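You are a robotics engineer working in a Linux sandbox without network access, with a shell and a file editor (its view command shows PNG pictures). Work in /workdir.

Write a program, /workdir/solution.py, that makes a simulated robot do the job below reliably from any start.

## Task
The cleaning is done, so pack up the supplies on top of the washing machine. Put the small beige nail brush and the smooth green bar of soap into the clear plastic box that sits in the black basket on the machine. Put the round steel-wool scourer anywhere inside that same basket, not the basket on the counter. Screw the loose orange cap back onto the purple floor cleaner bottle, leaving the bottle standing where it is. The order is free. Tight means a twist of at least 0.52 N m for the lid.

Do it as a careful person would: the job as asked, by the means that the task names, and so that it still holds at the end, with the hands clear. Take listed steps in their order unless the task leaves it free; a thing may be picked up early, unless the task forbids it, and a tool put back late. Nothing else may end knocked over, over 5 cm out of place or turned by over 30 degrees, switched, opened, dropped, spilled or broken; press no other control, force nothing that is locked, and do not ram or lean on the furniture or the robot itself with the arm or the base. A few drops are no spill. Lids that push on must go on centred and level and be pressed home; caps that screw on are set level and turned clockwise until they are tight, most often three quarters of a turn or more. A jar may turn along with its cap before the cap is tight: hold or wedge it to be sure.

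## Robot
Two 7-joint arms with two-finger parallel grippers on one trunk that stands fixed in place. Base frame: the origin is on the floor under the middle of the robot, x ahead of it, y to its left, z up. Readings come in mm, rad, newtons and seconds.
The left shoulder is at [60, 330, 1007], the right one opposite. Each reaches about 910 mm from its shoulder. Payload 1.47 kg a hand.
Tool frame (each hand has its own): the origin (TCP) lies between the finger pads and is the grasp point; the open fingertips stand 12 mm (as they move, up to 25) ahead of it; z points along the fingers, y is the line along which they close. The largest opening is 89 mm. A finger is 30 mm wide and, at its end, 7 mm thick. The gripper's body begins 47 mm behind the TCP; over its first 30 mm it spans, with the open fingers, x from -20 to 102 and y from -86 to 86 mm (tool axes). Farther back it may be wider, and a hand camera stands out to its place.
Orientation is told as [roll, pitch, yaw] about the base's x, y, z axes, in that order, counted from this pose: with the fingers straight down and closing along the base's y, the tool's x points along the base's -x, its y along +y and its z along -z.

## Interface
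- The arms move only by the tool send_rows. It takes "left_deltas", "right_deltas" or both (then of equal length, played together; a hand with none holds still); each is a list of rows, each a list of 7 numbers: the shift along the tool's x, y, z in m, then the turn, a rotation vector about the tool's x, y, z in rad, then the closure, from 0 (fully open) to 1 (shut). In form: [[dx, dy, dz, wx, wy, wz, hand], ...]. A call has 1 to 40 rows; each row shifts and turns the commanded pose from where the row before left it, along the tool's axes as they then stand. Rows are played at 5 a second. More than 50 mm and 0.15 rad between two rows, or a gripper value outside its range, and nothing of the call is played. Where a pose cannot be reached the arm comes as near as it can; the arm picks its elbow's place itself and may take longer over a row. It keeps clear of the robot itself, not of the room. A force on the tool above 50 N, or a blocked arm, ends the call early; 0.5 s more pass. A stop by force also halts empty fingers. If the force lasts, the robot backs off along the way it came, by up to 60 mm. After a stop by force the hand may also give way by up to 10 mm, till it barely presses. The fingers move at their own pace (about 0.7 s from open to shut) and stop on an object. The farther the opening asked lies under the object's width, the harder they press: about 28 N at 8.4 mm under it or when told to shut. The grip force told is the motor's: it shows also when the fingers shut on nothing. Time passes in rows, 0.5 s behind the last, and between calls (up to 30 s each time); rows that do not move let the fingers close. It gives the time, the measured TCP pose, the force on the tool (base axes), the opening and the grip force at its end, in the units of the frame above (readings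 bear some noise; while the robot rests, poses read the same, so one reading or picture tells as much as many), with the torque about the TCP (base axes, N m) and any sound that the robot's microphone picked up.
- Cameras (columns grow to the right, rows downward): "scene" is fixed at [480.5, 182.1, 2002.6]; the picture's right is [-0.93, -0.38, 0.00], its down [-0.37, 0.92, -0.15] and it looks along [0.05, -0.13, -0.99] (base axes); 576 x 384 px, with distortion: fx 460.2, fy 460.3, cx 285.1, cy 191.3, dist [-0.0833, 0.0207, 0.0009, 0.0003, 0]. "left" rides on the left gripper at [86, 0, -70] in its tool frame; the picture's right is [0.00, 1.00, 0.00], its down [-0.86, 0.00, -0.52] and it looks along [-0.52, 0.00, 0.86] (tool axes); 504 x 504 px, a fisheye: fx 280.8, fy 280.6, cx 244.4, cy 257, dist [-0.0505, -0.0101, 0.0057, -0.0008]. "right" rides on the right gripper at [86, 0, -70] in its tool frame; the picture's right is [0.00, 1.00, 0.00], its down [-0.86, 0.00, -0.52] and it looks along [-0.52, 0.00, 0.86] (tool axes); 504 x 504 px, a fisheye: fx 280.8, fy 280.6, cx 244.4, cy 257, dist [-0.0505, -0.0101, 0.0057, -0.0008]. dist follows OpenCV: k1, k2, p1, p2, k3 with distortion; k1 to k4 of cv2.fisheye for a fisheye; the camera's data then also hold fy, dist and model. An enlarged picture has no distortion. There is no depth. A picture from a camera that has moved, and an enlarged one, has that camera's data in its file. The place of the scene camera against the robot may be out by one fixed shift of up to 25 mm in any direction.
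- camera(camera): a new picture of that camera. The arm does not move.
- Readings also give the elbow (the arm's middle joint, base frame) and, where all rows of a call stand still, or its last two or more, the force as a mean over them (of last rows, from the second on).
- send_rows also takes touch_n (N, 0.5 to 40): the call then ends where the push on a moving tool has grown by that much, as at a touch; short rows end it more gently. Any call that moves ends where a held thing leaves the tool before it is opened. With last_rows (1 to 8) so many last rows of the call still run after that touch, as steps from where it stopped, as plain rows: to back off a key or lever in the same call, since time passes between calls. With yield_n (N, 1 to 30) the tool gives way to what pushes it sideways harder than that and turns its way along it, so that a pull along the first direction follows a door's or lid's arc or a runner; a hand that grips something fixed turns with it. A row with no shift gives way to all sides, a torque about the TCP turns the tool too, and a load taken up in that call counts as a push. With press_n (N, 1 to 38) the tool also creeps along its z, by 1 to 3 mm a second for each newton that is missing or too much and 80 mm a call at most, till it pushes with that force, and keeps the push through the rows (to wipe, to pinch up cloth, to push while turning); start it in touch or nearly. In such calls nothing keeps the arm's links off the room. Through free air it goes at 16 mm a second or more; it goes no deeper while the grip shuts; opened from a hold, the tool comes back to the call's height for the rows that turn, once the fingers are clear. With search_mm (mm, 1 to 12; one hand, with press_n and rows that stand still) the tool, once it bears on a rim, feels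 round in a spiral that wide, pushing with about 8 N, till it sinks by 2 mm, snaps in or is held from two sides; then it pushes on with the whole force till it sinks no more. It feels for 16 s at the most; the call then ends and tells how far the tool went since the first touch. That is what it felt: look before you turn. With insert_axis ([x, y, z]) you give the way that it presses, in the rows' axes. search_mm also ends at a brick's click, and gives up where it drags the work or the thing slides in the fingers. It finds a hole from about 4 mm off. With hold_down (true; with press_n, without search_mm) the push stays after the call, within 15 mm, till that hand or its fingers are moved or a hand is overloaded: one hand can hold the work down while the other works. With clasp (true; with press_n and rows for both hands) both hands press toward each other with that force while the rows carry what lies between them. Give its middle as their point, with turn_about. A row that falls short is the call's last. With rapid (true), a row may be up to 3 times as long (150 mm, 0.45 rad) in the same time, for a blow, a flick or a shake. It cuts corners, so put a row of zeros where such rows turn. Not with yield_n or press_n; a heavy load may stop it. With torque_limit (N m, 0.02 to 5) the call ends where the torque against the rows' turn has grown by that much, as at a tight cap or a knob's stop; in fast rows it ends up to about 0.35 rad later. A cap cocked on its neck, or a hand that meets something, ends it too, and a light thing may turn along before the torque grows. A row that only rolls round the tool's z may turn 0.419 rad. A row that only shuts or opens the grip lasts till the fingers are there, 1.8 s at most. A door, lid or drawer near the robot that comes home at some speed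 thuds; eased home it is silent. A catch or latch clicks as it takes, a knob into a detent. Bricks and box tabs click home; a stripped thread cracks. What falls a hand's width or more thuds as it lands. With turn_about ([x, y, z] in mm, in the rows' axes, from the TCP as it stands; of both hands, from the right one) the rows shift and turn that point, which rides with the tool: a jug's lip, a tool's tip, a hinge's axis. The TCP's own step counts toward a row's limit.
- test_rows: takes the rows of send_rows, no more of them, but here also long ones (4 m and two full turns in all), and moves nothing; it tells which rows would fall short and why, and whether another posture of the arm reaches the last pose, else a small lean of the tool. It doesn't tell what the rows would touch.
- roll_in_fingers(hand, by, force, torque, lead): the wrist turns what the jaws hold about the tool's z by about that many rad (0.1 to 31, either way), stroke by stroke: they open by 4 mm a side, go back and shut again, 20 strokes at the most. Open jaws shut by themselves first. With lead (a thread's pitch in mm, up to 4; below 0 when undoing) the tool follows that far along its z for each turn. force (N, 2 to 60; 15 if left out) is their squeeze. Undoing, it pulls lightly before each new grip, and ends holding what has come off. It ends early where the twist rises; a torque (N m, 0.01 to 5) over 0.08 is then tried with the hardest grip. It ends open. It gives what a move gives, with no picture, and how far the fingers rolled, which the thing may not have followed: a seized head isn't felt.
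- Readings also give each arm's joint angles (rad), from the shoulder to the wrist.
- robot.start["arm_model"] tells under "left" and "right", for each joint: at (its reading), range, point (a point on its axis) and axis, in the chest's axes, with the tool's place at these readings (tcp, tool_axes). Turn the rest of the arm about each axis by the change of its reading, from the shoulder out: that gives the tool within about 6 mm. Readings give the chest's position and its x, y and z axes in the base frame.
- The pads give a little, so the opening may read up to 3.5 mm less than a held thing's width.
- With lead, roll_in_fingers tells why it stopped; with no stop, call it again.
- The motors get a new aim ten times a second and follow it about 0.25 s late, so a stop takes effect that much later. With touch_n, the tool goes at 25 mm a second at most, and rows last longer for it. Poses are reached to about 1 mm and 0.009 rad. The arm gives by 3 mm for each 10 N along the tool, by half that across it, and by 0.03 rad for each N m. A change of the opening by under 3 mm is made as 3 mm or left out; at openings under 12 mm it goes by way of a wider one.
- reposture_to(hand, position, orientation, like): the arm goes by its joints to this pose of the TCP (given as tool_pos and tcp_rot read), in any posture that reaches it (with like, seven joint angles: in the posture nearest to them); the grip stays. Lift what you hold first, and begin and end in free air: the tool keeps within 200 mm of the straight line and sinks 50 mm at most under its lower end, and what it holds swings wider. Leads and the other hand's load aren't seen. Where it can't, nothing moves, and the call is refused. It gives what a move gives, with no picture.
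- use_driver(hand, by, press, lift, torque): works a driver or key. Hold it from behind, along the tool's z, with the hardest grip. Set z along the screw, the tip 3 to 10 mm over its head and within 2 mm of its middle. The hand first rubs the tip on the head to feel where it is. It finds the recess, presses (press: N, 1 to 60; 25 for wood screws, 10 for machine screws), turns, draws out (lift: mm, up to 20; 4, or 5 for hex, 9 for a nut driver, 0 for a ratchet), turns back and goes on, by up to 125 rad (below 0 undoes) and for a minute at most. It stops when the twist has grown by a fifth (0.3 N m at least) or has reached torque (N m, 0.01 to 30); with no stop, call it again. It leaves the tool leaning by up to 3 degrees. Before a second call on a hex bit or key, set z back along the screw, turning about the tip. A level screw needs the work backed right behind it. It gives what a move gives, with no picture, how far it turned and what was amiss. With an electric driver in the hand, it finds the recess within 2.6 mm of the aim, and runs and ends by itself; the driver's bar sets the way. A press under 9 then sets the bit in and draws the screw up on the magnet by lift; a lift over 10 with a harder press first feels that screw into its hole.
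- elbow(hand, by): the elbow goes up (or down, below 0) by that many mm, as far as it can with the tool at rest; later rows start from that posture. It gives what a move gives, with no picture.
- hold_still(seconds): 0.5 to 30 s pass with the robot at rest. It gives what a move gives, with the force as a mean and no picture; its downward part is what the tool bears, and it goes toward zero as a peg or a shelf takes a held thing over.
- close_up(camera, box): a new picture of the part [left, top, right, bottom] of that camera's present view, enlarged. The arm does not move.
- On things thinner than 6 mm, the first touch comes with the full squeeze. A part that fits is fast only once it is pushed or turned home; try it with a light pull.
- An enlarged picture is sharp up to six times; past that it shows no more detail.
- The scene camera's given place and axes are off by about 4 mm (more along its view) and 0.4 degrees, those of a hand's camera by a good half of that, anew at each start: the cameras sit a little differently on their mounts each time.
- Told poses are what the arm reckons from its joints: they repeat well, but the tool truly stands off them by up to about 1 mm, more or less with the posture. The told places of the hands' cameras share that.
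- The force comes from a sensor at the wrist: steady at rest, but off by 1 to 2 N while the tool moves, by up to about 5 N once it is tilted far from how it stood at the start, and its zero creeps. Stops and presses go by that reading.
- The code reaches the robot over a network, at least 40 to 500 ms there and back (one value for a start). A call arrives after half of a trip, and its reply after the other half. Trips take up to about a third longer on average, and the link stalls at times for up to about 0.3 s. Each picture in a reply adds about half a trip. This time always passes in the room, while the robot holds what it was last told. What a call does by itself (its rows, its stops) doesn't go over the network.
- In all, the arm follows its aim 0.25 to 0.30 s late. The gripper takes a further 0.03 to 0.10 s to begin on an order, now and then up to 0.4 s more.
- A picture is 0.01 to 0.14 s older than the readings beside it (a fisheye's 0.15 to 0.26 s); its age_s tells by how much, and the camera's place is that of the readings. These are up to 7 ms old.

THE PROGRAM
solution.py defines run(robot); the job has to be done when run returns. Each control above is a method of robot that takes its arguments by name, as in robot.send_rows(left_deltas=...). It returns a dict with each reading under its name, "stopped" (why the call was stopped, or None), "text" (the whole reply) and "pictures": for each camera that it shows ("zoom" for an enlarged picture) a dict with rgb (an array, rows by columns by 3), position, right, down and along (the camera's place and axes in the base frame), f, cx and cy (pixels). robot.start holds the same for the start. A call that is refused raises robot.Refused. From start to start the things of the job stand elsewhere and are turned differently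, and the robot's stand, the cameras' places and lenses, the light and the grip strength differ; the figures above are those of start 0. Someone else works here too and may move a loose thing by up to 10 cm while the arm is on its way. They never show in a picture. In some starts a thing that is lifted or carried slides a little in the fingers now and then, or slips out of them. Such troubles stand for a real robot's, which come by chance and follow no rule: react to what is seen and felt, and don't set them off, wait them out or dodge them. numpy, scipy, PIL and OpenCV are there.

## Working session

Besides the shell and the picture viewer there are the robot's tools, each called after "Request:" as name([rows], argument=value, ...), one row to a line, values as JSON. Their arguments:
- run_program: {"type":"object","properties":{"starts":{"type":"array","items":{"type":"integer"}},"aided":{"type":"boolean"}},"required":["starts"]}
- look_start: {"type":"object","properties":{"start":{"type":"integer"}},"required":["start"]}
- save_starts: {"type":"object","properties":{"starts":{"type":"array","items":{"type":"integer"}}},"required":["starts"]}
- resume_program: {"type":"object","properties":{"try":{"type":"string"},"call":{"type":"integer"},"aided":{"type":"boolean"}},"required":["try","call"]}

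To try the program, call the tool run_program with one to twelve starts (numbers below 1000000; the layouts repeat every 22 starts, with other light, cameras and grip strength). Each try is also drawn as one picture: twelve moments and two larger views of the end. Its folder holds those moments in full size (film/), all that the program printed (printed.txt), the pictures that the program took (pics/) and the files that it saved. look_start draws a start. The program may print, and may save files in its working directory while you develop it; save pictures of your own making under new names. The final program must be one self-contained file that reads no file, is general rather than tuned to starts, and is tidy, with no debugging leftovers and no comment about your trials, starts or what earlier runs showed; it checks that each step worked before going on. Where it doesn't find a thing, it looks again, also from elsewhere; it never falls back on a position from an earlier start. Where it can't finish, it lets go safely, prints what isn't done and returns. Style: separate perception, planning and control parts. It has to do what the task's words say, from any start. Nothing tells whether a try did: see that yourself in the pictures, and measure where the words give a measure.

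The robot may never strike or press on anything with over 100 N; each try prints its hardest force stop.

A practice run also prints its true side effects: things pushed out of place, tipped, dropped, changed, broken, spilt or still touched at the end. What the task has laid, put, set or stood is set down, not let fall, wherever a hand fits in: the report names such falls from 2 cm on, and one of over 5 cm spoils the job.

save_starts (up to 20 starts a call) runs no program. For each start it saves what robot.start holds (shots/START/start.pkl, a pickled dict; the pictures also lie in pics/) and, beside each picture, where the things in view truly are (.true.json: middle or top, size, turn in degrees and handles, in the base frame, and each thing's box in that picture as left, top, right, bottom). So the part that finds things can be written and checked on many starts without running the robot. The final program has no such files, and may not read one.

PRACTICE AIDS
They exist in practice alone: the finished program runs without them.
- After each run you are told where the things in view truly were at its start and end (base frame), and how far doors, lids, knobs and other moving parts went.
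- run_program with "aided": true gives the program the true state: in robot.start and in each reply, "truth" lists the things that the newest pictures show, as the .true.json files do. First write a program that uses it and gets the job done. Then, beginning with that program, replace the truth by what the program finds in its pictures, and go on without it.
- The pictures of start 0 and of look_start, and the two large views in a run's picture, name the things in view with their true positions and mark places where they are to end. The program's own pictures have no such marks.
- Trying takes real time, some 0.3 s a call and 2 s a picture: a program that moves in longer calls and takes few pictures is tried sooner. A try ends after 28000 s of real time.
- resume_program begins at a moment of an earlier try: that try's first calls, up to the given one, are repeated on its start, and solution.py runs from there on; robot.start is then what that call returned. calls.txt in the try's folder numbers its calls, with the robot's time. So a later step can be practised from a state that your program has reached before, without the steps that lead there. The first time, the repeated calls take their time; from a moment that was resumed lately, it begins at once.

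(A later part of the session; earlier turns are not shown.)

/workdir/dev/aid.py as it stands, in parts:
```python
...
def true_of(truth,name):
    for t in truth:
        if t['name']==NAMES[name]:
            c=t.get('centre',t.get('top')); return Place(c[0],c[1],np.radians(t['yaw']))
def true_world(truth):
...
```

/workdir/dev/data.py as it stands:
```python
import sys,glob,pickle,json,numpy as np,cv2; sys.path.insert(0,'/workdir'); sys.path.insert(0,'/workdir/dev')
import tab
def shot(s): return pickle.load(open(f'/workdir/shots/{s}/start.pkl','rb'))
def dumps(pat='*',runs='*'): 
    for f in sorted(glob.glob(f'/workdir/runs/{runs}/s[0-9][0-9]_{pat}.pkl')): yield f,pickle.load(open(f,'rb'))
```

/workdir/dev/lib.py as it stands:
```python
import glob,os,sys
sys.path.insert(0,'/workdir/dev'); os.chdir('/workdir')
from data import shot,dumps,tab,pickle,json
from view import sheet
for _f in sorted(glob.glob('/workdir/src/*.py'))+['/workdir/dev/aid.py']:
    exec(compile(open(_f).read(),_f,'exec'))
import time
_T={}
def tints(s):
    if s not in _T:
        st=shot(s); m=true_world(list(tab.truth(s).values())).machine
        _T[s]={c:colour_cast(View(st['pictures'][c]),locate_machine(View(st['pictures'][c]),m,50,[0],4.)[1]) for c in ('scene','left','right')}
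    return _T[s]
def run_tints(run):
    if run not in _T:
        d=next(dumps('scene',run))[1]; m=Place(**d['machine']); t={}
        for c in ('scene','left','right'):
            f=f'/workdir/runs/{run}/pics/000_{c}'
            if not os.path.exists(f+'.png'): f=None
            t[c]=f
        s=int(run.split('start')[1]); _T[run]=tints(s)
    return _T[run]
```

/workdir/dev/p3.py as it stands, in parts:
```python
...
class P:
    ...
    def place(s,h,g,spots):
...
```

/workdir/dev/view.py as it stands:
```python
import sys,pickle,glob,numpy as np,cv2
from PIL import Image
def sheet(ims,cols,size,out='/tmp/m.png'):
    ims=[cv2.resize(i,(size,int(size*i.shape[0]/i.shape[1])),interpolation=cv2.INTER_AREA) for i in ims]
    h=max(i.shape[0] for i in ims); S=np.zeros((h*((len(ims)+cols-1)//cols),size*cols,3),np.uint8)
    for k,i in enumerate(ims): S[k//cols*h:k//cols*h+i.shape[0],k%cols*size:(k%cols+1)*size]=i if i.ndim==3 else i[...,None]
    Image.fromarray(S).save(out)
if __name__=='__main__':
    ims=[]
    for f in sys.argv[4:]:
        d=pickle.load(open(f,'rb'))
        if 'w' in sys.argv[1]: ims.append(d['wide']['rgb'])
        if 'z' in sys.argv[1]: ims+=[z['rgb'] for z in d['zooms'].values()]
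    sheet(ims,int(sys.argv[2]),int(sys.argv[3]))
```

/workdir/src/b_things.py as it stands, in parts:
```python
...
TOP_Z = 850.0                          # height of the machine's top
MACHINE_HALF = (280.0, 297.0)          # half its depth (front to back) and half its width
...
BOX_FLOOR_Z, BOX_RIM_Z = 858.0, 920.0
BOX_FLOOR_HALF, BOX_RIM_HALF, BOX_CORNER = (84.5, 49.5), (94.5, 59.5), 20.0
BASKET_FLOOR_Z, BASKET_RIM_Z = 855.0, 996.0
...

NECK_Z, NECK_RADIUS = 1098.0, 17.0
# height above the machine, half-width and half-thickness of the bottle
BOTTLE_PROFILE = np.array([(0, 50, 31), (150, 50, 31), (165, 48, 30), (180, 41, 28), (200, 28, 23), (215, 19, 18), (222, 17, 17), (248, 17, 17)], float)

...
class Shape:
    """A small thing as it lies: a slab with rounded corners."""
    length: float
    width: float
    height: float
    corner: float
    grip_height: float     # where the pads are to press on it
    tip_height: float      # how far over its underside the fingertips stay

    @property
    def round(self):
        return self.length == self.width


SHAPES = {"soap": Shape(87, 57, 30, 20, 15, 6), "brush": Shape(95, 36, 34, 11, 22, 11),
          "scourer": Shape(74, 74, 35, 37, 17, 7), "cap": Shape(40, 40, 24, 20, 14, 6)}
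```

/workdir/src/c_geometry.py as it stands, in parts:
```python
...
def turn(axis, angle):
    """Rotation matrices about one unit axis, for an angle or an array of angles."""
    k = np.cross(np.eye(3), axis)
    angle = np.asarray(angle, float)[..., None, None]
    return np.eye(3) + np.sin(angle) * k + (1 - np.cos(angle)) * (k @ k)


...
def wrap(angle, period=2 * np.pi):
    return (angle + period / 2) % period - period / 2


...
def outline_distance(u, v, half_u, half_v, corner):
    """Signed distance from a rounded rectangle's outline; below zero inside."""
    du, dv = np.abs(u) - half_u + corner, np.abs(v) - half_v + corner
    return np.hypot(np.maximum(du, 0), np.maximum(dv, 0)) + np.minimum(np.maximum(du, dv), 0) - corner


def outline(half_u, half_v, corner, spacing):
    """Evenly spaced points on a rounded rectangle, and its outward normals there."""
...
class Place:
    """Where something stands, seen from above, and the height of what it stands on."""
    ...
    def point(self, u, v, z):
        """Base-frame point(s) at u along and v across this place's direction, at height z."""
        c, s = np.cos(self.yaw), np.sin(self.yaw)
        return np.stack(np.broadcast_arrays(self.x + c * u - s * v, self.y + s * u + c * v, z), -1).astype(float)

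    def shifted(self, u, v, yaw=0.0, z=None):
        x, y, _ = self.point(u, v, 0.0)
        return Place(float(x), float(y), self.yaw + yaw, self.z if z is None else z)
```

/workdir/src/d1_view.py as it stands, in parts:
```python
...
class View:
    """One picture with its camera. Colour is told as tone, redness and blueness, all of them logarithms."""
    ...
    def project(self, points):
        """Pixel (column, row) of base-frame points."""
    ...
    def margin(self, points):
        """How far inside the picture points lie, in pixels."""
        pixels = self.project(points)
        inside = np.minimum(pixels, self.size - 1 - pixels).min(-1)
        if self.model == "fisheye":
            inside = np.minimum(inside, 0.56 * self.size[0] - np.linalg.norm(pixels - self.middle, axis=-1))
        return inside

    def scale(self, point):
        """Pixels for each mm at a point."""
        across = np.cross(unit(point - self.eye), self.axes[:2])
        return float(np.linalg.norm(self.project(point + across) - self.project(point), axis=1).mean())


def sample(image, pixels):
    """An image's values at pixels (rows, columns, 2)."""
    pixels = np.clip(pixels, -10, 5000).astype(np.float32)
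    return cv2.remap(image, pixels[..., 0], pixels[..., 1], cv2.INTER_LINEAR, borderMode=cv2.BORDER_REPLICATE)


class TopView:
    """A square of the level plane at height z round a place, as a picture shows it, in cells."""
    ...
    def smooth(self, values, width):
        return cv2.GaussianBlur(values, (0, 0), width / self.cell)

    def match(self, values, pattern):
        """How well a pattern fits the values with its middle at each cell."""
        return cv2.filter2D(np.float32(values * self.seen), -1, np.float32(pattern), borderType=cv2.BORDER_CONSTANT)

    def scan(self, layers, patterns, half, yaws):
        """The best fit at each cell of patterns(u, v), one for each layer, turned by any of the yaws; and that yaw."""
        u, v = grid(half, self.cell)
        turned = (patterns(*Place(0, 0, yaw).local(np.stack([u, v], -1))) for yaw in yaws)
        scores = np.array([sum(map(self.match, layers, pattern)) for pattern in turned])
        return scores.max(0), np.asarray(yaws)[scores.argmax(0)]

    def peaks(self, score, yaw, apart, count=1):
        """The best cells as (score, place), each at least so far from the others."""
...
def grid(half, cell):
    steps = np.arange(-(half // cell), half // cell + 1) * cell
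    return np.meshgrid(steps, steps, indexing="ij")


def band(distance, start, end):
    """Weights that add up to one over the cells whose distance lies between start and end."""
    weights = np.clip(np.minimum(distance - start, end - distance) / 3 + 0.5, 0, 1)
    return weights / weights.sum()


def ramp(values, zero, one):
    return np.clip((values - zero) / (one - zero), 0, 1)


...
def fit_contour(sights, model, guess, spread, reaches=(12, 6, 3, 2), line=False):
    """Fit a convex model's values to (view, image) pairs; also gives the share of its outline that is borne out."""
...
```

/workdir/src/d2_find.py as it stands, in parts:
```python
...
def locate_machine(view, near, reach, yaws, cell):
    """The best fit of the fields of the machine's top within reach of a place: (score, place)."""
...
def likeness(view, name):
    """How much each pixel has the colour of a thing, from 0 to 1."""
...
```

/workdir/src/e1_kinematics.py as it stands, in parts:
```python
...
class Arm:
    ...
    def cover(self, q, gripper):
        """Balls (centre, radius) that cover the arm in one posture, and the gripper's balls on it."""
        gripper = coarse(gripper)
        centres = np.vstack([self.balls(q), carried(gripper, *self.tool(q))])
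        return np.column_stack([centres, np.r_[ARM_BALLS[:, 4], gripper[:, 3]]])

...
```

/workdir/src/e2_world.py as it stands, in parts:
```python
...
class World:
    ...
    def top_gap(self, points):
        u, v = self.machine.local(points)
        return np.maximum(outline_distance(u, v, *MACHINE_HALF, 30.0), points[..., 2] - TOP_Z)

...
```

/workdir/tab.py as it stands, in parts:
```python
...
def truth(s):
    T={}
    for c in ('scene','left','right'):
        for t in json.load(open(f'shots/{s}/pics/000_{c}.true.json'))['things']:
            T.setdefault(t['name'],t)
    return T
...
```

```bash
cd /workdir && cat > dev/d5.py <<'E'
from lib import *
ims=[]
def feats(v,m,cell=1.25):
    top=TopView(v,m,330,TOP_Z+27,cell); t=top.of(v.tone)
    gu,gv=np.gradient(top.smooth(t,.8)-top.smooth(t,3))
    e=top.smooth(gu*gu+gv*gv,2.5); a=top.smooth(gu*gu-gv*gv,2.5); b=top.smooth(2*gu*gv,2.5)
    eps=.02**2
    u,w=grid(50,cell); r=np.hypot(u,w)+1e-6; ring=band(r,10,37)
    rad=-(top.match(a/(e+eps),ring*(u*u-w*w)/r**2)+top.match(b/(e+eps),ring*2*u*w/r**2))
    small=np.sqrt(np.maximum(e-np.hypot(a,b),0))
    busy=top.match(ramp(small,.01,.04),band(r,0,35)-band(r,42,50))
    return top,t,small,rad,busy
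L=[(View(shot(s)['pictures'][c]),true_world(list(tab.truth(s).values()))) for s,c in ((0,'scene'),(21,'scene'),(0,'right'),(9,'left'))]
for run in ('011_start45','010_start19'):
    d=next(dumps('scene',run))[1]; L.append((View(d['zooms']['top']),true_world(d['truth']))); w=L[-1][1]
    d=next(dumps('entry_scourer',run))[1]; L.append((View(d['wide']),w))
for v,w in L:
    top,t,small,rad,busy=feats(v,w.machine); g=lambda x,a,b: np.uint8(255*ramp(x,a,b))
    ims+=[g(t,2,5.5),g(small,0,.08),g(rad,0,.4),g(busy,0,.8)]
sheet(ims,8,250)
E
python3 dev/d5.py
```

```text
(no output)
```

View /tmp/m.png

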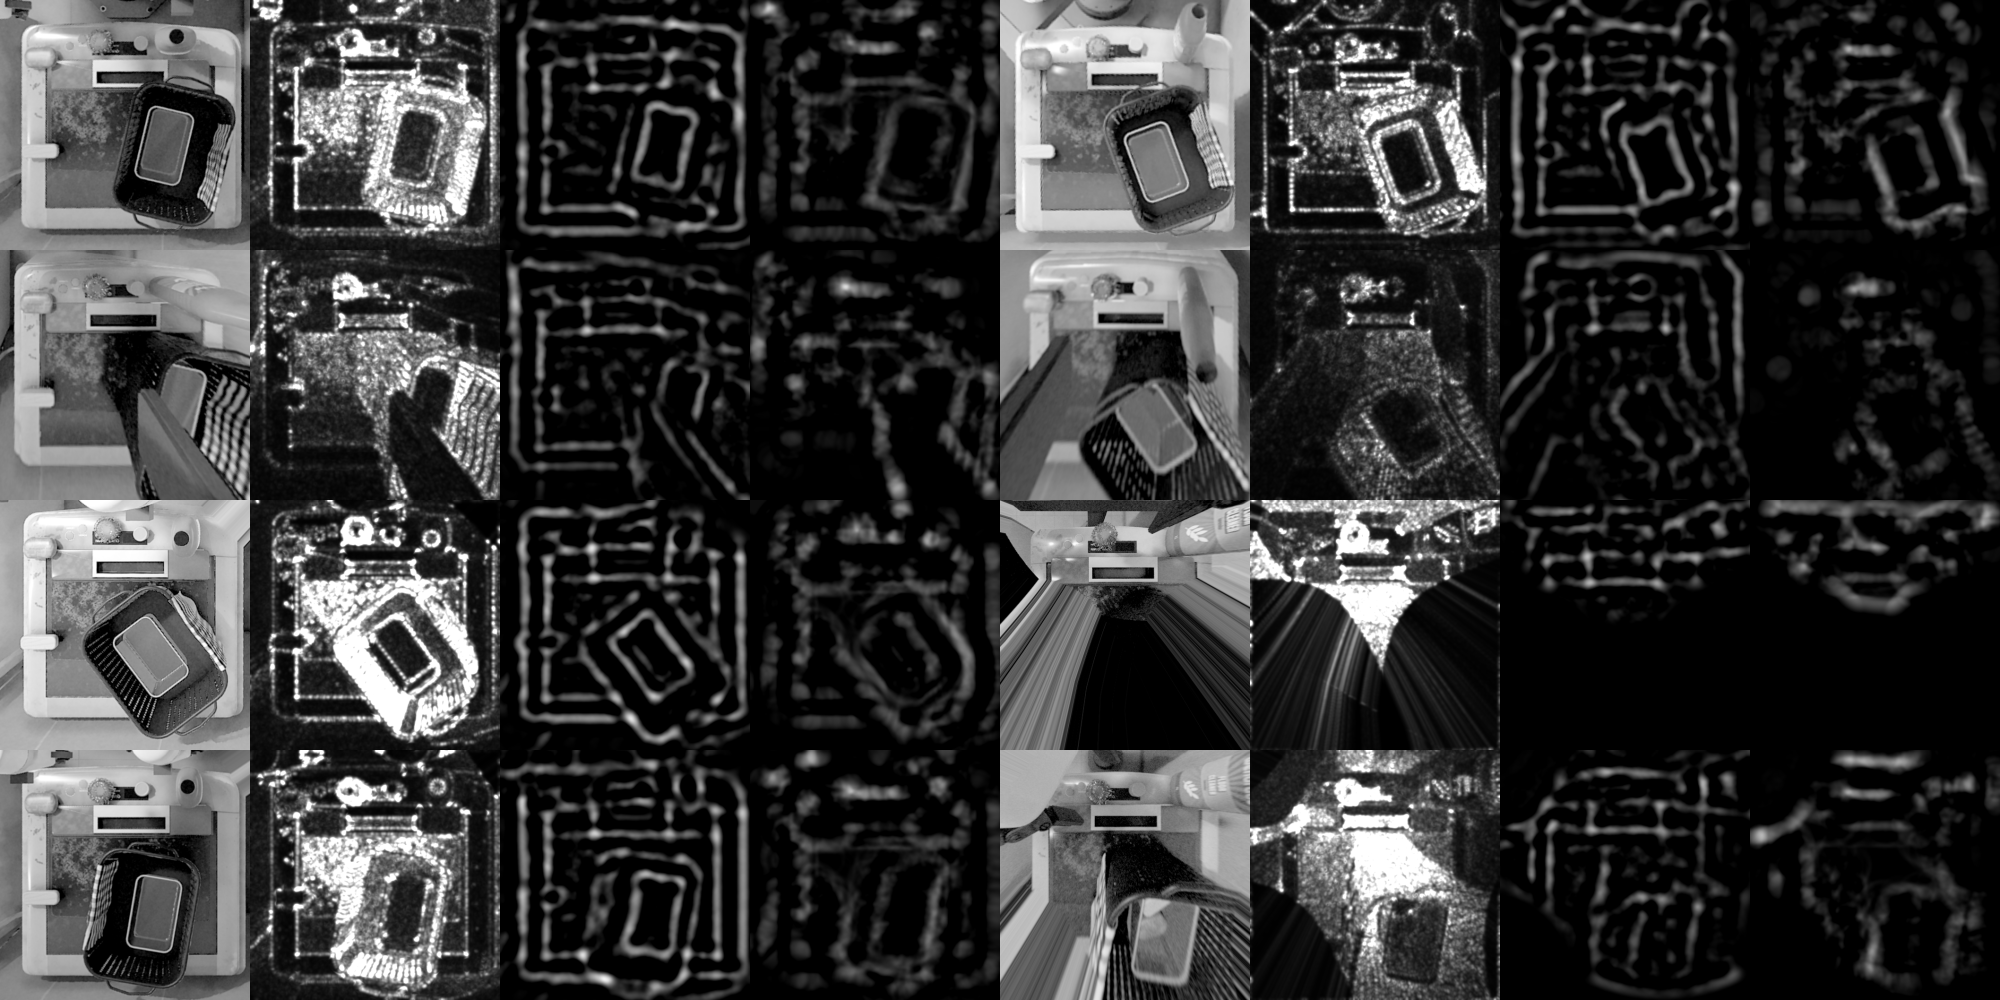

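```bash
cd /workdir && cat > dev/sc_data.py <<'E'
from lib import *
def cases():
    for s in range(40):
        w=true_world(list(tab.truth(s).values()))
        for c in ('scene','left','right'): yield f'{s} {c}',c,shot(s)['pictures'][c],tints(s)[c],w.machine,w.things['scourer']
    for f,d in dumps('*','01*'):
        run=f.split('/')[-2]; tag=f.split('/')[-1][4:-4]; p=true_of(d['truth'],'scourer'); m=Place(**d['machine'])
        if p is None or tag in('held_scourer','over_scourer','low_scourer'): continue
        T=[t for t in d['truth'] if t['name']=='steel scourer'][0]; p=Place(p.x,p.y,0,T['centre'][2]-17.5)
        yield f'{run} {tag}',d['hand'],d['wide'],run_tints(run)[d['hand']],m,p
        for k,z in d['zooms'].items():
            if k in('top','scourer') or (k=='box' and tag=='after_scourer'): yield f'{run} {tag} zoom',d['hand'],z,run_tints(run)[d['hand']],m,p
E
cat > dev/d6.py <<'E'
from sc_data import *
ims=[]; C=list(cases())
sel=[c for c in C[:18]]+[c for c in C if 'zoom' in c[0]]+[c for c in C if ('entry_scourer' in c[0] or 'hover' in c[0]) and 'zoom' not in c[0]]
for tag,c,pic,tint,m,p in sel:
    v=View(pic,tint=tint); top=TopView(v,Place(p.x,p.y,m.yaw),65,p.z+27,.6)
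    I=sample(pic['rgb'],top.pixels); I=np.uint8(np.clip(I*(220/np.percentile(I,98)),0,255)); cv2.circle(I,(108,108),62,(0,255,255)); cv2.putText(I,tag[-22:],(0,10),0,.4,(0,255,0)); ims.append(I)
sheet(ims,9,217)
E
python3 dev/d6.py
```

```text
(no output)
```

View /tmp/m.png

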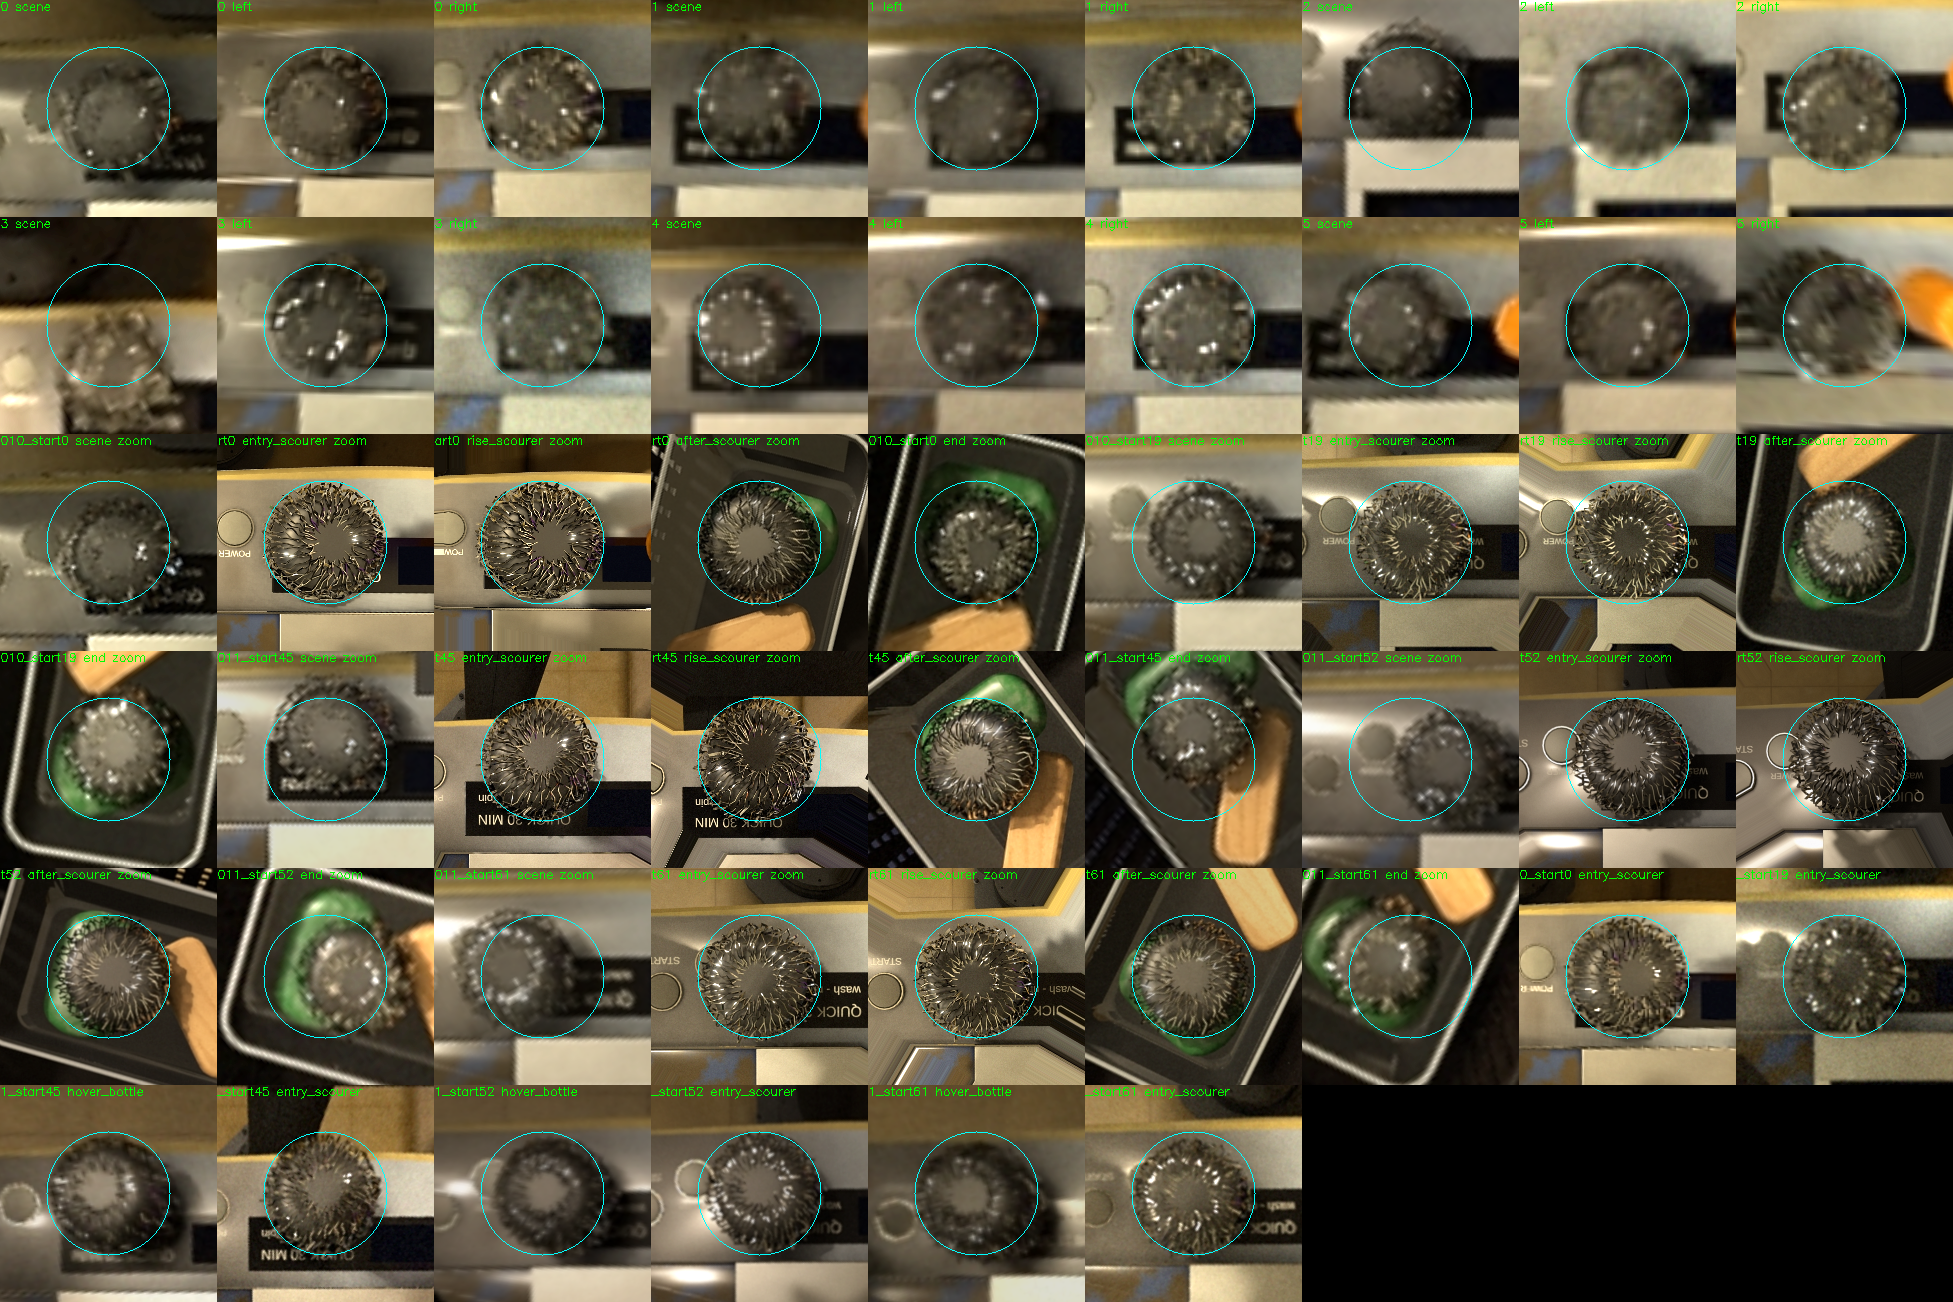

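```bash
cd /workdir && cat >> src/d2_find.py <<'E'


def speckle(top):
    """How strongly the tone varies round each cell, and that variation's doubled direction as a complex number."""
    tone = top.of(top.view.tone)
    du, dv = np.gradient(tone - top.smooth(tone, 3 * top.cell))
    total, straight, slanted = (top.smooth(part, 2.2 * top.cell) for part in (du * du + dv * dv, du * du - dv * dv, 2 * du * dv))
    return total, straight + 1j * slanted


def grey_speckle(view):
    """How much each pixel looks like steel wool from afar: grey, not black, and speckled rather than striped."""
    du, dv = np.gradient(cv2.GaussianBlur(view.tone, (0, 0), 0.7))
    total, straight, slanted = (cv2.GaussianBlur(part, (0, 0), 1.5) for part in (du * du + dv * dv, du * du - dv * dv, 2 * du * dv))
    speckled = ramp(np.sqrt(np.maximum(total - np.hypot(straight, slanted), 0)), 0.005, 0.03)
    tinted = np.hypot(cv2.GaussianBlur(view.redness, (0, 0), 1), 0.5 * cv2.GaussianBlur(view.blueness, (0, 0), 1))
    level = view.tone - np.percentile(view.tone, 90)
    return speckled * ramp(tinted, 0.14, 0.06) * ramp(cv2.GaussianBlur(level, (0, 0), 1.5), -2.0, -1.4)


def fit_scourer(view, guess, reach):
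    """The middle from which the scourer's wires run out to all sides: (share of its ring that shows them, place)."""
    top = TopView(view, guess, reach + 40, guess.z + 29, max(0.5, 0.9 / view.scale(guess.point(0, 0, guess.z))))
    total, direction = speckle(top)
    direction /= total + 0.03 ** 2
    u, v = grid(38, top.cell)
    angle = np.arctan2(v, u)
    sectors = []
    for middle in np.arange(6) * np.pi / 3:
        weights = band(np.hypot(u, v), 12, 33) * (np.abs(wrap(angle - middle)) < np.pi / 6) * 6
        sectors.append(-top.match(direction.real, weights * np.cos(2 * angle)) - top.match(direction.imag, weights * np.sin(2 * angle)))
    score = np.sort(sectors, 0)[:4].mean(0) * (np.hypot(top.u, top.v) < reach)
    return (top.peaks(score, 0.0, reach) or [(0.0, guess)])[0]
E
cat > dev/d6.py <<'E'
from sc_data import *
C=list(cases()); ranks=[]
for tag,c,pic,tint,m,p in C:
    v=View(pic,tint=tint); 
    if v.margin(p.point(0,0,p.z+20))<10: continue
    sc=v.scale(p.point(0,0,p.z))
    if 'zoom' in tag or 'scourer' in tag:
        q,f=fit_scourer(v,p,100); q2=max(fit_scourer(v,p.shifted(*d),60)[0] for d in ((110,0),(-110,0),(0,110),(0,-110),(200,100)))
        print(tag.ljust(34),'%.1f px/mm q %.2f other %.2f'%(sc,q,q2),(f.xy-p.xy).round(1))
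    if 'zoom' not in tag and p.z<860:
        top=TopView(v,m,340,TOP_Z+25,3.); L=top.of(grey_speckle(v)); u,w=grid(60,3.); r=np.hypot(u,w)
        s=top.match(L,band(r,0,33)-.5*band(r,42,55))*(outline_distance(top.u,top.v,*MACHINE_HALF,30)<0)
        P=top.peaks(s,0.,60,8); k=[i for i,(a,b) in enumerate(P) if np.linalg.norm(b.xy-p.xy)<40]
        ranks.append((tag,k[0] if k else 99,round(P[k[0]][0],2) if k else 0,round(P[0][0],2)))
print(len(ranks),[r for r in ranks if r[1]>0]); print(np.percentile([r[2] for r in ranks],[2,10,50,90]))
E
python3 dev/d6.py
```

```text
010_start0 scene zoom              0.5 px/mm q 0.22 other 0.22 [ 56.7 -17.1]
010_start0 entry_scourer           1.3 px/mm q 0.21 other 0.19 [-0.7  0.8]
010_start0 entry_scourer zoom      2.8 px/mm q 0.26 other 0.08 [-2.   0.5]
010_start0 rise_scourer            1.7 px/mm q 0.29 other 0.15 [-1.7  1.1]
010_start0 rise_scourer zoom       3.9 px/mm q 0.26 other 0.01 [-2.   0.6]
010_start0 after_scourer           1.0 px/mm q 0.19 other 0.15 [57.3 42.5]
010_start0 after_scourer zoom      1.3 px/mm q 0.29 other 0.13 [ 3.3 -3.2]
010_start0 end zoom                0.5 px/mm q 0.21 other 0.19 [60.7 47.5]
010_start19 scene zoom             0.5 px/mm q 0.17 other 0.21 [68.5 -9.9]
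010_start19 entry_scourer          1.1 px/mm q 0.12 other 0.14 [97.1 22.3]
010_start19 entry_scourer zoom     2.8 px/mm q 0.25 other 0.12 [0.9 1.1]
010_start19 rise_scourer           1.5 px/mm q 0.19 other 0.12 [-2.4  3.7]
010_start19 rise_scourer zoom      3.7 px/mm q 0.25 other 0.04 [0.9 1. ]
010_start19 after_scourer          0.9 px/mm q 0.15 other 0.20 [ 60.3 -56.9]
010_start19 after_scourer zoom     1.4 px/mm q 0.14 other 0.12 [1.3 4.6]
010_start19 end zoom               0.5 px/mm q 0.27 other 0.19 [ 60.5 -52.2]
011_start45 scene zoom             0.5 px/mm q 0.35 other 0.21 [ 35.9 -37.3]
011_start45 entry_scourer          1.3 px/mm q 0.20 other 0.14 [-2.9 -4.6]
011_start45 entry_scourer zoom     2.9 px/mm q 0.30 other 0.10 [-4.5 -4. ]
011_start45 rise_scourer           1.7 px/mm q 0.26 other 0.13 [-3.2 -1.8]
011_start45 rise_scourer zoom      3.9 px/mm q 0.24 other 0.08 [-3. -2.]
011_start45 after_scourer          1.0 px/mm q 0.14 other 0.21 [-16.1  57.1]
011_start45 after_scourer zoom     1.4 px/mm q 0.29 other 0.13 [ 3.2 -1.1]
011_start45 end zoom               0.5 px/mm q 0.20 other 0.24 [63. -2.]
011_start52 scene zoom             0.5 px/mm q 0.21 other 0.20 [48.5  3.7]
011_start52 entry_scourer          1.2 px/mm q 0.17 other 0.17 [ 43.1 -11.7]
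011_start52 entry_scourer zoom     2.9 px/mm q 0.24 other 0.11 [-0.5  0.5]
011_start52 rise_scourer           1.6 px/mm q 0.22 other 0.16 [0.5 0.5]
011_start52 rise_scourer zoom      3.9 px/mm q 0.26 other 0.04 [-1. -1.]
011_start52 after_scourer          0.9 px/mm q 0.21 other 0.20 [-36.  57.]
011_start52 after_scourer zoom     1.5 px/mm q 0.29 other 0.11 [1.2 2.6]
011_start52 end zoom               0.5 px/mm q 0.10 other 0.14 [ 14.8 -64.5]
011_start61 scene zoom             0.5 px/mm q 0.20 other 0.22 [ 35.9 -23.6]
011_start61 entry_scourer          1.2 px/mm q 0.17 other 0.15 [ 5.8 -0.1]
011_start61 entry_scourer zoom     2.9 px/mm q 0.31 other 0.06 [ 5.  -1.1]
011_start61 rise_scourer           1.5 px/mm q 0.24 other 0.15 [ 4.1 -0.1]
011_start61 rise_scourer zoom      3.8 px/mm q 0.26 other 0.02 [ 4.5 -2.5]
011_start61 after_scourer          0.9 px/mm q 0.25 other 0.26 [-29.2  71.7]
011_start61 after_scourer zoom     1.5 px/mm q 0.29 other 0.18 [ 0.6 -3. ]
011_start61 end zoom               0.5 px/mm q 0.25 other 0.26 [-47.7  60.6]
209 [('2 left', 5, 0.68, 0.77), ('3 scene', 2, 0.62, 0.75), ('3 left', 1, 0.71, 0.77), ('3 right', 1, 0.69, 0.75), ('4 left', 4, 0.65, 0.68), ('5 right', 2, 0.66, 0.81), ('6 left', 1, 0.76, 0.77), ('8 left', 2, 0.66, 0.78), ('9 left', 1, 0.71, 0.72), ('9 right', 1, 0.72, 0.75), ('10 left', 1, 0.68, 0.7), ('10 right', 2, 0.68, 0.7), ('12 left', 1, 0.73, 0.74), ('12 right', 2, 0.68, 0.71), ('13 scene', 2, 0.69, 0.71), ('14 scene', 1, 0.68, 0.73), ('15 left', 1, 0.71, 0.73), ('16 scene', 2, 0.7, 0.79), ('16 right', 1, 0.71, 0.79), ('17 left', 1, 0.73, 0.75), ('18 left', 2, 0.66, 0.72), ('18 right', 4, 0.66, 0.78), ('19 left', 2, 0.69, 0.73), ('20 left', 2, 0.69, 0.71), ('21 scene', 1, 0.66, 0.67), ('21 left', 3, 0.66, 0.72), ('22 right', 1, 0.68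, 0.72), ('23 scene', 2, 0.68, 0.68), ('24 right', 2, 0.69, 0.71), ('25 right', 1, 0.75, 0.77), ('26 scene', 2, 0.67, 0.73), ('26 left', 1, 0.7, 0.74), ('28 left', 2, 0.72, 0.76), ('30 left', 2, 0.67, 0.82), ('30 right', 2, 0.61, 0.67), ('32 right', 2, 0.68, 0.73), ('33 scene', 2, 0.67, 0.7), ('33 left', 1, 0.68, 0.69), ('34 left', 1, 0.7, 0.72), ('35 scene', 2, 0.68, 0.73), ('36 scene', 1, 0.66, 0.67), ('36 right', 2, 0.67, 0.74), ('37 left', 1, 0.7, 0.7), ('37 right', 1, 0.69, 0.73), ('38 left', 1, 0.69, 0.72), ('38 right', 1, 0.68, 0.76), ('39 left', 2, 0.68, 0.73), ('39 right', 1, 0.69, 0.69), ('010_start0 held_soap', 99, 0, 0.54), ('010_start0 over_soap', 3, 0.41, 0.73), ('010_start0 low_soap', 99, 0, 0.56), ('010_start0 after_soap', 99, 0, 0.65), ('010_start19 entry_soap', 6, 0.56, 0.71), ('010_start19 rise_soap', 99, 0, 0.69), ('010_start19 held_soap', 2, 0.55, 0.72), ('010_start19 entry_brush', 2, 0.62, 0.74), ('010_start19 held_brush', 99, 0, 0.74), ('010_start19 over_brush', 1, 0.67, 0.68), ('010_start19 after_brush', 3, 0.66, 0.73), ('010_start19 entry_scourer', 4, 0.64, 0.72), ('011_start45 entry_soap', 4, 0.59, 0.75), ('011_start45 rise_soap', 99, 0, 0.69), ('011_start45 held_soap', 2, 0.56, 0.64), ('011_start45 low_soap', 99, 0, 0.71), ('011_start45 after_soap', 1, 0.73, 0.75), ('011_start45 over_brush', 99, 0, 0.62), ('011_start45 low_brush', 99, 0, 0.73), ('011_start45 after_brush', 99, 0, 0.76), ('011_start52 held_soap', 1, 0.43, 0.48), ('011_start52 low_soap', 99, 0, 0.53), ('011_start52 rise_brush', 99, 0, 0.4), ('011_start52 over_brush', 99, 0, 0.64), ('011_start52 after_brush', 99, 0, 0.67), ('011_start61 entry_cap', 1, 0.66, 0.77), ('011_start61 rise_cap', 2, 0.55, 0.66), ('011_start61 held_cap', 1, 0.66, 0.77), ('011_start61 held_bottle', 99, 0, 0.57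), ('011_start61 seated', 99, 0, 0.54), ('011_start61 centred', 99, 0, 0.63), ('011_start61 capped', 99, 0, 0.68), ('011_start61 entry_soap', 3, 0.63, 0.74), ('011_start61 rise_soap', 99, 0, 0.63), ('011_start61 over_soap', 99, 0, 0.62), ('011_start61 after_soap', 99, 0, 0.61), ('011_start61 held_brush', 99, 0, 0.45), ('011_start61 over_brush', 99, 0, 0.71), ('011_start61 low_brush', 99, 0, 0.68), ('011_start61 after_brush', 1, 0.69, 0.76)]
[0.   0.   0.69 0.77]
```

```bash
cd /workdir && cat >> src/d2_find.py <<'E'


def skin(name):
    """Points on the coloured part of a thing, from the middle of its underside."""
    shape = SHAPES[name]
    rim, normals = outline(shape.length / 2, shape.width / 2, shape.corner, 3.0)
    return np.vstack([np.column_stack([rim - inset * normals, np.full(len(rim), height)]) for height, inset in shape.profile])


def bottle_skin(place):
    rings = []
    for height, half_u, half_v in BOTTLE_PROFILE:
        angle = np.linspace(0, 2 * np.pi, 48, endpoint=False)
        rings.append(place.point(half_u * np.cos(angle), half_v * np.sin(angle), place.z + min(height, MOUTH_HEIGHT)))
    return np.vstack(rings)


def past_bottle(view, bottle):
    """Which pixels the bottle, with its orange label, does not cover."""
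    mask = np.ones(view.tone.shape, np.float32)
    if bottle is not None:
        points = bottle_skin(bottle)
        points = points[view.margin(points) > -60]
        if len(points):
            cv2.fillConvexPoly(mask, cv2.convexHull(np.int32(view.project(points))), 0)
    return mask


def spot_thing(view, world, name, near, reach, count=1):
    """Where on the machine a picture has a thing's colour and shape, or the scourer's speckle: (score, place), best first."""
    shape = SHAPES[name]
    top = TopView(view, near, reach + 70, near.z + 0.7 * shape.height, 3.0)
    image = (grey_speckle(view) if name == "scourer" else likeness(view, name)) * past_bottle(view, world.bottle)

    def patterns(u, v):
        distance = outline_distance(u, v, shape.length / 2, shape.width / 2, shape.corner)
        return [band(distance, -99, -3) - 0.7 * band(distance, 6, 18)]

    score, yaw = top.scan([top.of(image)], patterns, 66, [0.0] if shape.round else np.arange(18) * np.pi / 18)
    inside = (world.top_gap(top.points * (1, 1, 0)) < 0) & (np.hypot(top.u, top.v) < reach)
    return top.peaks(score * inside, yaw, 55.0, count)


def fit_solid(view, name, model, guess, spread):
    """Fit a thing's pose by its colour, then by the sharpest edges: (share of its outline that has the colour's edge, values)."""
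    values, share = fit_contour([(view, likeness(view, name))], model, guess, spread, (14, 7, 3))
    return share, fit_contour([(view, view.colour)], model, values, spread, (2, 1.3))[0]


def fit_thing(view, name, guess):
    """Where a thing lies, near a guess: (share, place)."""
    points = skin(name)
    share, (x, y, z, yaw, *_) = fit_solid(
        view, name, lambda p: points @ (turn(Z, p[3]) @ turn(Y, p[4]) @ turn(X, p[5])).T + p[:3],
        (guess.x, guess.y, guess.z, guess.yaw, 0, 0), (15, 15, 3, 0.3, 0.06, 0.03))
    return share, Place(x, y, yaw, z)


def locate_box(view, near, reach, yaws):
    """The best match of the clear box's bright rim: (score, place)."""
    top = TopView(view, near, reach + 130, BOX_RIM_Z, 3.0)
    tone = top.of(view.tone)
    lines = ramp(tone - cv2.morphologyEx(tone, cv2.MORPH_OPEN, np.ones((5, 5))), 0.1, 0.7)

    def patterns(u, v):
        distance = outline_distance(u, v, *BOX_RIM_HALF, BOX_CORNER)
        return [band(distance, -4, 4) - band(np.abs(distance), 9, 20)]

    score, yaw = top.scan([lines], patterns, 130, yaws)
    return (top.peaks(score * (np.hypot(top.u, top.v) < reach), yaw, reach) or [(0.0, near)])[0]


def fit_box(view, guess):
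    rim = outline(*BOX_RIM_HALF, BOX_CORNER, 4.0)[0]
    (x, y, yaw, _), share = fit_contour([(view, view.tone)], lambda p: Place(*p[:3]).point(*rim.T, p[3]),
                                        (guess.x, guess.y, guess.yaw, BOX_RIM_Z), (15, 15, 0.2, 1.5), (14, 8, 5, 5), line=True)
    return share, Place(x, y, yaw)
E
python3 - <<'E'
p='/workdir/src/b_things.py'; s=open(p).read()
s=s.replace('''    tip_height: float      # how far over its underside the fingertips stay
''','''    tip_height: float      # how far over its underside the fingertips stay
    profile: tuple = ()    # heights on its coloured part, each with how far the side is set in there
''')
i=s.index('SHAPES = ')
s=s[:i]+'''SHAPES = {"soap": Shape(87, 56.6, 30, 22.5, 15, 6, ((0, 10), (2, 5), (7, 1.5), (15, 0), (23, 1.5), (28, 5), (30, 10))),
          "brush": Shape(95, 36, 34, 12, 22, 11, ((18, 1), (20, 0), (31, 0), (34, 3))),
          "cap": Shape(38.8, 38.8, 24, 19.4, 14, 6, ((0, 0), (22, 0), (23.4, 0.6), (24, 2))),
          "scourer": Shape(74, 74, 35, 37, 17, 7)}
'''
s=s.replace("NECK_Z, NECK_RADIUS = 1098.0, 17.0\n","NECK_Z, NECK_RADIUS = 1098.0, 17.0\nMOUTH_HEIGHT = 234.5\n")
open(p,'w').write(s)
E
cat > dev/d7.py <<'E'
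from lib import *
ims=[]
for s in range(40):
    st=shot(s); w=true_world(list(tab.truth(s).values())); t0=time.time()
    v=View(st['pictures']['scene']); m=locate_machine(v,w.machine,50,[0],4.)[1]
    V={c:View(st['pictures'][c],tint=tints(s)[c],shift=(*(w.machine.xy-m.xy),0) if c=='scene' else (0,0,0)) for c in ('scene','left','right')}
    v=V['scene']; sc,b=locate_box(v,w.machine,330,np.radians(np.arange(0,180,4))); q,b2=fit_box(v,b)
    out='%2d box %.2f %.2f %s %.1f'%(s,sc,q,(b2.xy-w.box.xy).round(),np.degrees(wrap(b2.yaw-w.box.yaw,np.pi)))
    for n in ('soap','brush','cap'):
        out+=' |'+n
        for c in V:
            P=spot_thing(V[c],w,n,w.machine,400,2)+[(0,w.machine)]*2; e=np.linalg.norm(P[0][1].xy-w.things[n].xy)
            out+=' %.2f/%.2f%s'%(P[0][0],P[1][0],' ' if e<15 else '!')
    print(out,'%.1f'%(time.time()-t0))
    if s<24:
        top=TopView(v,w.basket,210,BASKET_RIM_Z,1.5); I=np.uint8(255*ramp(top.of(v.tone),1.5,5)); I=np.dstack([I]*3); d=outline_distance(top.u,top.v,160,124,60); I[(abs(d)<.8)&((top.u+top.v)%24<8)]=(255,0,0); ims.append(I)
sheet(ims,6,300)
E
python3 dev/d7.py
```

```text
 0 box 0.47 0.52 [-3. -1.] -0.3 |soap 0.83/0.16  0.95/0.22  0.96/0.18  |brush 0.99/0.32  0.91/0.34  0.94/0.30  |cap 0.98/0.12  0.99/0.08  0.98/0.13  1.1
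 1 box 0.65 0.56 [-3.  2.] -0.2 |soap 0.89/0.15  0.94/0.25  0.95/0.17  |brush 0.99/0.35  0.87/0.33  0.93/0.32  |cap 0.99/0.12  1.00/0.09  0.99/0.12  1.1
 2 box 0.56 0.60 [-3. -2.] 0.5 |soap 0.85/0.17  0.84/0.23  0.94/0.17  |brush 0.98/0.31  0.40/0.33! 0.87/0.40  |cap 0.95/0.09  1.00/0.08  1.00/0.11  1.1
 3 box 0.63 0.72 [-6.  3.] 0.3 |soap 0.97/0.14  0.91/0.20  0.93/0.18  |brush 0.98/0.32  0.86/0.29! 0.88/0.35  |cap 0.97/0.11  0.99/0.08  1.00/0.11  1.1
 4 box 0.56 0.46 [-3. -1.] 0.3 |soap 0.82/0.17  0.92/0.20  0.94/0.19  |brush 0.98/0.33  0.82/0.38! 0.89/0.32  |cap 0.94/0.12  1.00/0.08  1.00/0.12  1.1
 5 box 0.58 0.78 [-3.  0.] -0.3 |soap 0.96/0.16  0.70/0.22  0.95/0.25  |brush 0.98/0.31  0.85/0.33! 0.35/0.29! |cap 0.94/0.11  1.00/0.08  0.90/0.05  1.1
 6 box 0.67 0.60 [-4. -0.] -0.1 |soap 0.87/0.18  0.89/0.22  0.94/0.18  |brush 0.97/0.35  0.78/0.34! 0.87/0.40  |cap 0.96/0.08  1.00/0.06  1.00/0.08  1.1
 7 box 0.49 0.51 [-4. -2.] -0.3 |soap 0.89/0.17  0.90/0.21  0.99/0.21  |brush 0.93/0.34  0.83/0.49! 0.82/0.28  |cap 0.92/0.11  1.00/0.09  0.96/0.08  1.1
 8 box 0.48 0.58 [-5. -3.] 0.3 |soap 0.92/0.19  0.88/0.21  0.94/0.26  |brush 0.98/0.33  0.36/0.34! 0.76/0.26! |cap 0.97/0.03  0.99/0.04  0.89/0.06! 1.1
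 9 box 0.65 0.56 [-4. -2.] -0.9 |soap 0.90/0.19  0.92/0.21  0.96/0.16  |brush 0.96/0.34  0.30/0.30! 0.85/0.39  |cap 0.91/0.04  0.99/0.07  1.00/0.12  1.1
10 box 0.66 0.53 [-3. -4.] -0.5 |soap 0.93/0.17  0.83/0.25  0.95/0.27  |brush 0.98/0.33  0.92/0.35  0.88/0.35  |cap 0.92/0.08  1.00/0.10  0.87/0.05! 1.1
11 box 0.53 0.49 [-7. -4.] -0.4 |soap 0.91/0.19  0.90/0.21  0.93/0.18  |brush 0.98/0.31  0.89/0.37! 0.91/0.30  |cap 0.96/0.05  1.00/0.08  0.99/0.12  1.1
12 box 0.66 0.56 [-3.  2.] 0.1 |soap 0.96/0.16  0.80/0.22  0.94/0.25  |brush 0.98/0.34  0.76/0.29! 0.27/0.26! |cap 0.98/0.05  1.00/0.03  0.89/0.04! 1.1
13 box 0.51 0.69 [-5. -1.] 0.4 |soap 0.67/0.15  0.96/0.22  0.93/0.19  |brush 0.98/0.33  0.83/0.31! 0.92/0.31  |cap 0.96/0.13  1.00/0.06  1.00/0.15  1.1
14 box 0.73 0.72 [-1. -1.] 0.0 |soap 0.78/0.15  0.93/0.25  0.95/0.17  |brush 0.98/0.34  0.88/0.39  0.93/0.31  |cap 0.95/0.09  1.00/0.07  1.00/0.13  1.1
15 box 0.56 0.68 [-3. -1.] 0.0 |soap 0.84/0.16  0.89/0.19  0.94/0.16  |brush 0.93/0.36  0.63/0.40! 0.89/0.34  |cap 0.93/0.09  1.00/0.07  1.00/0.15  1.1
16 box 0.65 0.60 [-4. -1.] 0.5 |soap 0.84/0.15  0.90/0.21  0.94/0.18  |brush 0.97/0.33  0.89/0.35  0.88/0.40  |cap 0.93/0.07  1.00/0.07  0.99/0.12  1.1
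17 box 0.64 0.39 [-5.  0.] -0.2 |soap 0.82/0.15  0.94/0.21  0.94/0.18  |brush 0.99/0.34  0.32/0.31! 0.88/0.38  |cap 0.98/0.12  1.00/0.08  1.00/0.13  1.1
18 box 0.58 0.53 [-4. -2.] 0.3 |soap 0.93/0.15  0.85/0.16  0.94/0.25  |brush 0.98/0.41  0.51/0.41! 0.25/0.24! |cap 0.93/0.09  1.00/0.05  0.91/0.05  1.1
19 box 0.67 0.68 [-5. -1.] 0.4 |soap 0.86/0.17  0.87/0.24  0.94/0.18  |brush 0.98/0.32  0.88/0.33! 0.86/0.30  |cap 0.95/0.09  1.00/0.09  1.00/0.35  1.1
20 box 0.48 0.48 [-4. -3.] 0.4 |soap 0.87/0.18  0.94/0.24  0.93/0.18  |brush 0.97/0.33  0.89/0.41  0.83/0.36  |cap 0.96/0.10  0.99/0.10  1.00/0.10  1.1
21 box 0.56 0.47 [-4.  3.] 0.3 |soap 0.87/0.13  0.74/0.14  0.96/0.16  |brush 0.75/0.33  0.43/0.42! 0.81/0.34  |cap 0.52/0.07  0.63/0.02  0.99/0.07  1.1
22 box 0.64 0.75 [-3.  4.] -0.1 |soap 0.97/0.16  0.96/0.25  0.94/0.20  |brush 0.98/0.32  0.90/0.35! 0.87/0.36  |cap 0.98/0.11  1.00/0.07  1.00/0.13  1.1
23 box 0.53 0.59 [-4. -1.] 0.2 |soap 0.84/0.16  0.94/0.23  0.94/0.17  |brush 0.97/0.33  0.88/0.33  0.89/0.30  |cap 0.92/0.09  1.00/0.12  1.00/0.08  1.1
24 box 0.57 0.55 [-4.  0.] 0.5 |soap 0.98/0.18  0.70/0.22  0.95/0.25  |brush 0.99/0.36  0.87/0.33! 0.27/0.25! |cap 0.96/0.06  1.00/0.06  0.90/0.04  1.1
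25 box 0.59 0.60 [-4. -1.] -0.3 |soap 0.85/0.16  0.91/0.21  0.93/0.17  |brush 0.98/0.32  0.82/0.34! 0.88/0.42  |cap 0.94/0.09  1.00/0.06  1.00/0.11  1.1
26 box 0.62 0.61 [-3.  0.] 0.0 |soap 0.82/0.14  0.86/0.23  0.93/0.19  |brush 0.93/0.28  0.88/0.33! 0.87/0.29  |cap 0.96/0.05  1.00/0.10  1.00/0.09  1.1
27 box 0.52 0.72 [-4. -1.] -0.4 |soap 0.86/0.17  0.94/0.22  0.95/0.17  |brush 0.98/0.32  0.74/0.30! 0.84/0.34  |cap 0.95/0.15  0.99/0.10  0.99/0.12  1.1
28 box 0.60 0.70 [-4.  0.] -0.1 |soap 0.93/0.19  0.88/0.24  0.95/0.17  |brush 0.98/0.31  0.87/0.31! 0.86/0.33  |cap 0.94/0.06  1.00/0.13  1.00/0.12  1.1
29 box 0.63 0.49 [-3. -1.] -0.6 |soap 0.87/0.17  0.95/0.21  0.99/0.18  |brush 0.91/0.38  0.81/0.45  0.86/0.27  |cap 0.98/0.08  0.99/0.07  0.96/0.08  1.1
30 box 0.68 0.78 [-3.  0.] -0.3 |soap 0.96/0.19  0.67/0.23  0.95/0.25  |brush 0.96/0.34  0.84/0.34! 0.29/0.28! |cap 0.96/0.06  0.99/0.07  0.93/0.17  1.1
31 box 0.59 0.60 [-3. -1.] -0.3 |soap 0.91/0.19  0.85/0.20  0.95/0.18  |brush 0.93/0.35  0.85/0.39! 0.78/0.37  |cap 0.98/0.05  0.99/0.08  0.99/0.09  1.1
32 box 0.61 0.60 [-5.  0.] -0.3 |soap 0.95/0.14  0.86/0.18  0.99/0.20  |brush 0.98/0.35  0.87/0.37  0.86/0.29  |cap 0.97/0.06  1.00/0.08  0.95/0.07  1.1
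33 box 0.56 0.58 [-8. -1.] -0.3 |soap 0.90/0.20  0.77/0.24  0.97/0.23  |brush 0.95/0.36  0.90/0.32  0.22/0.19! |cap 0.88/0.08  0.99/0.10  0.93/0.05! 1.1
34 box 0.48 0.47 [-4. -1.] 0.3 |soap 0.87/0.17  0.92/0.20  0.95/0.17  |brush 0.95/0.30  0.46/0.31! 0.86/0.31  |cap 0.97/0.08  0.99/0.08  0.99/0.10  1.1
35 box 0.66 0.44 [-5. -2.] 0.3 |soap 0.73/0.13  0.95/0.26  0.93/0.19  |brush 0.97/0.30  0.85/0.34  0.91/0.32  |cap 0.93/0.07  1.00/0.10  0.99/0.22  1.1
36 box 0.65 0.76 [-2. -0.] 0.1 |soap 0.96/0.16  0.83/0.21  0.96/0.24  |brush 0.99/0.32  0.87/0.37  0.24/0.22! |cap 0.95/0.08  1.00/0.09  0.91/0.05  1.1
37 box 0.64 0.44 [-4. -2.] 0.1 |soap 0.81/0.15  0.91/0.22  0.94/0.18  |brush 0.98/0.32  0.86/0.37  0.87/0.39  |cap 0.98/0.11  1.00/0.08  1.00/0.16  1.1
38 box 0.72 0.44 [-5. -3.] -0.2 |soap 0.62/0.11  0.90/0.23  0.94/0.17  |brush 0.87/0.46  0.82/0.37  0.85/0.43  |cap 0.72/0.17  1.00/0.07  1.00/0.12  1.1
39 box 0.62 0.59 [-4. -2.] -0.4 |soap 0.90/0.17  0.88/0.18  0.93/0.18  |brush 0.92/0.31  0.38/0.35! 0.84/0.39  |cap 0.96/0.05  1.00/0.09  1.00/0.10  1.1
```

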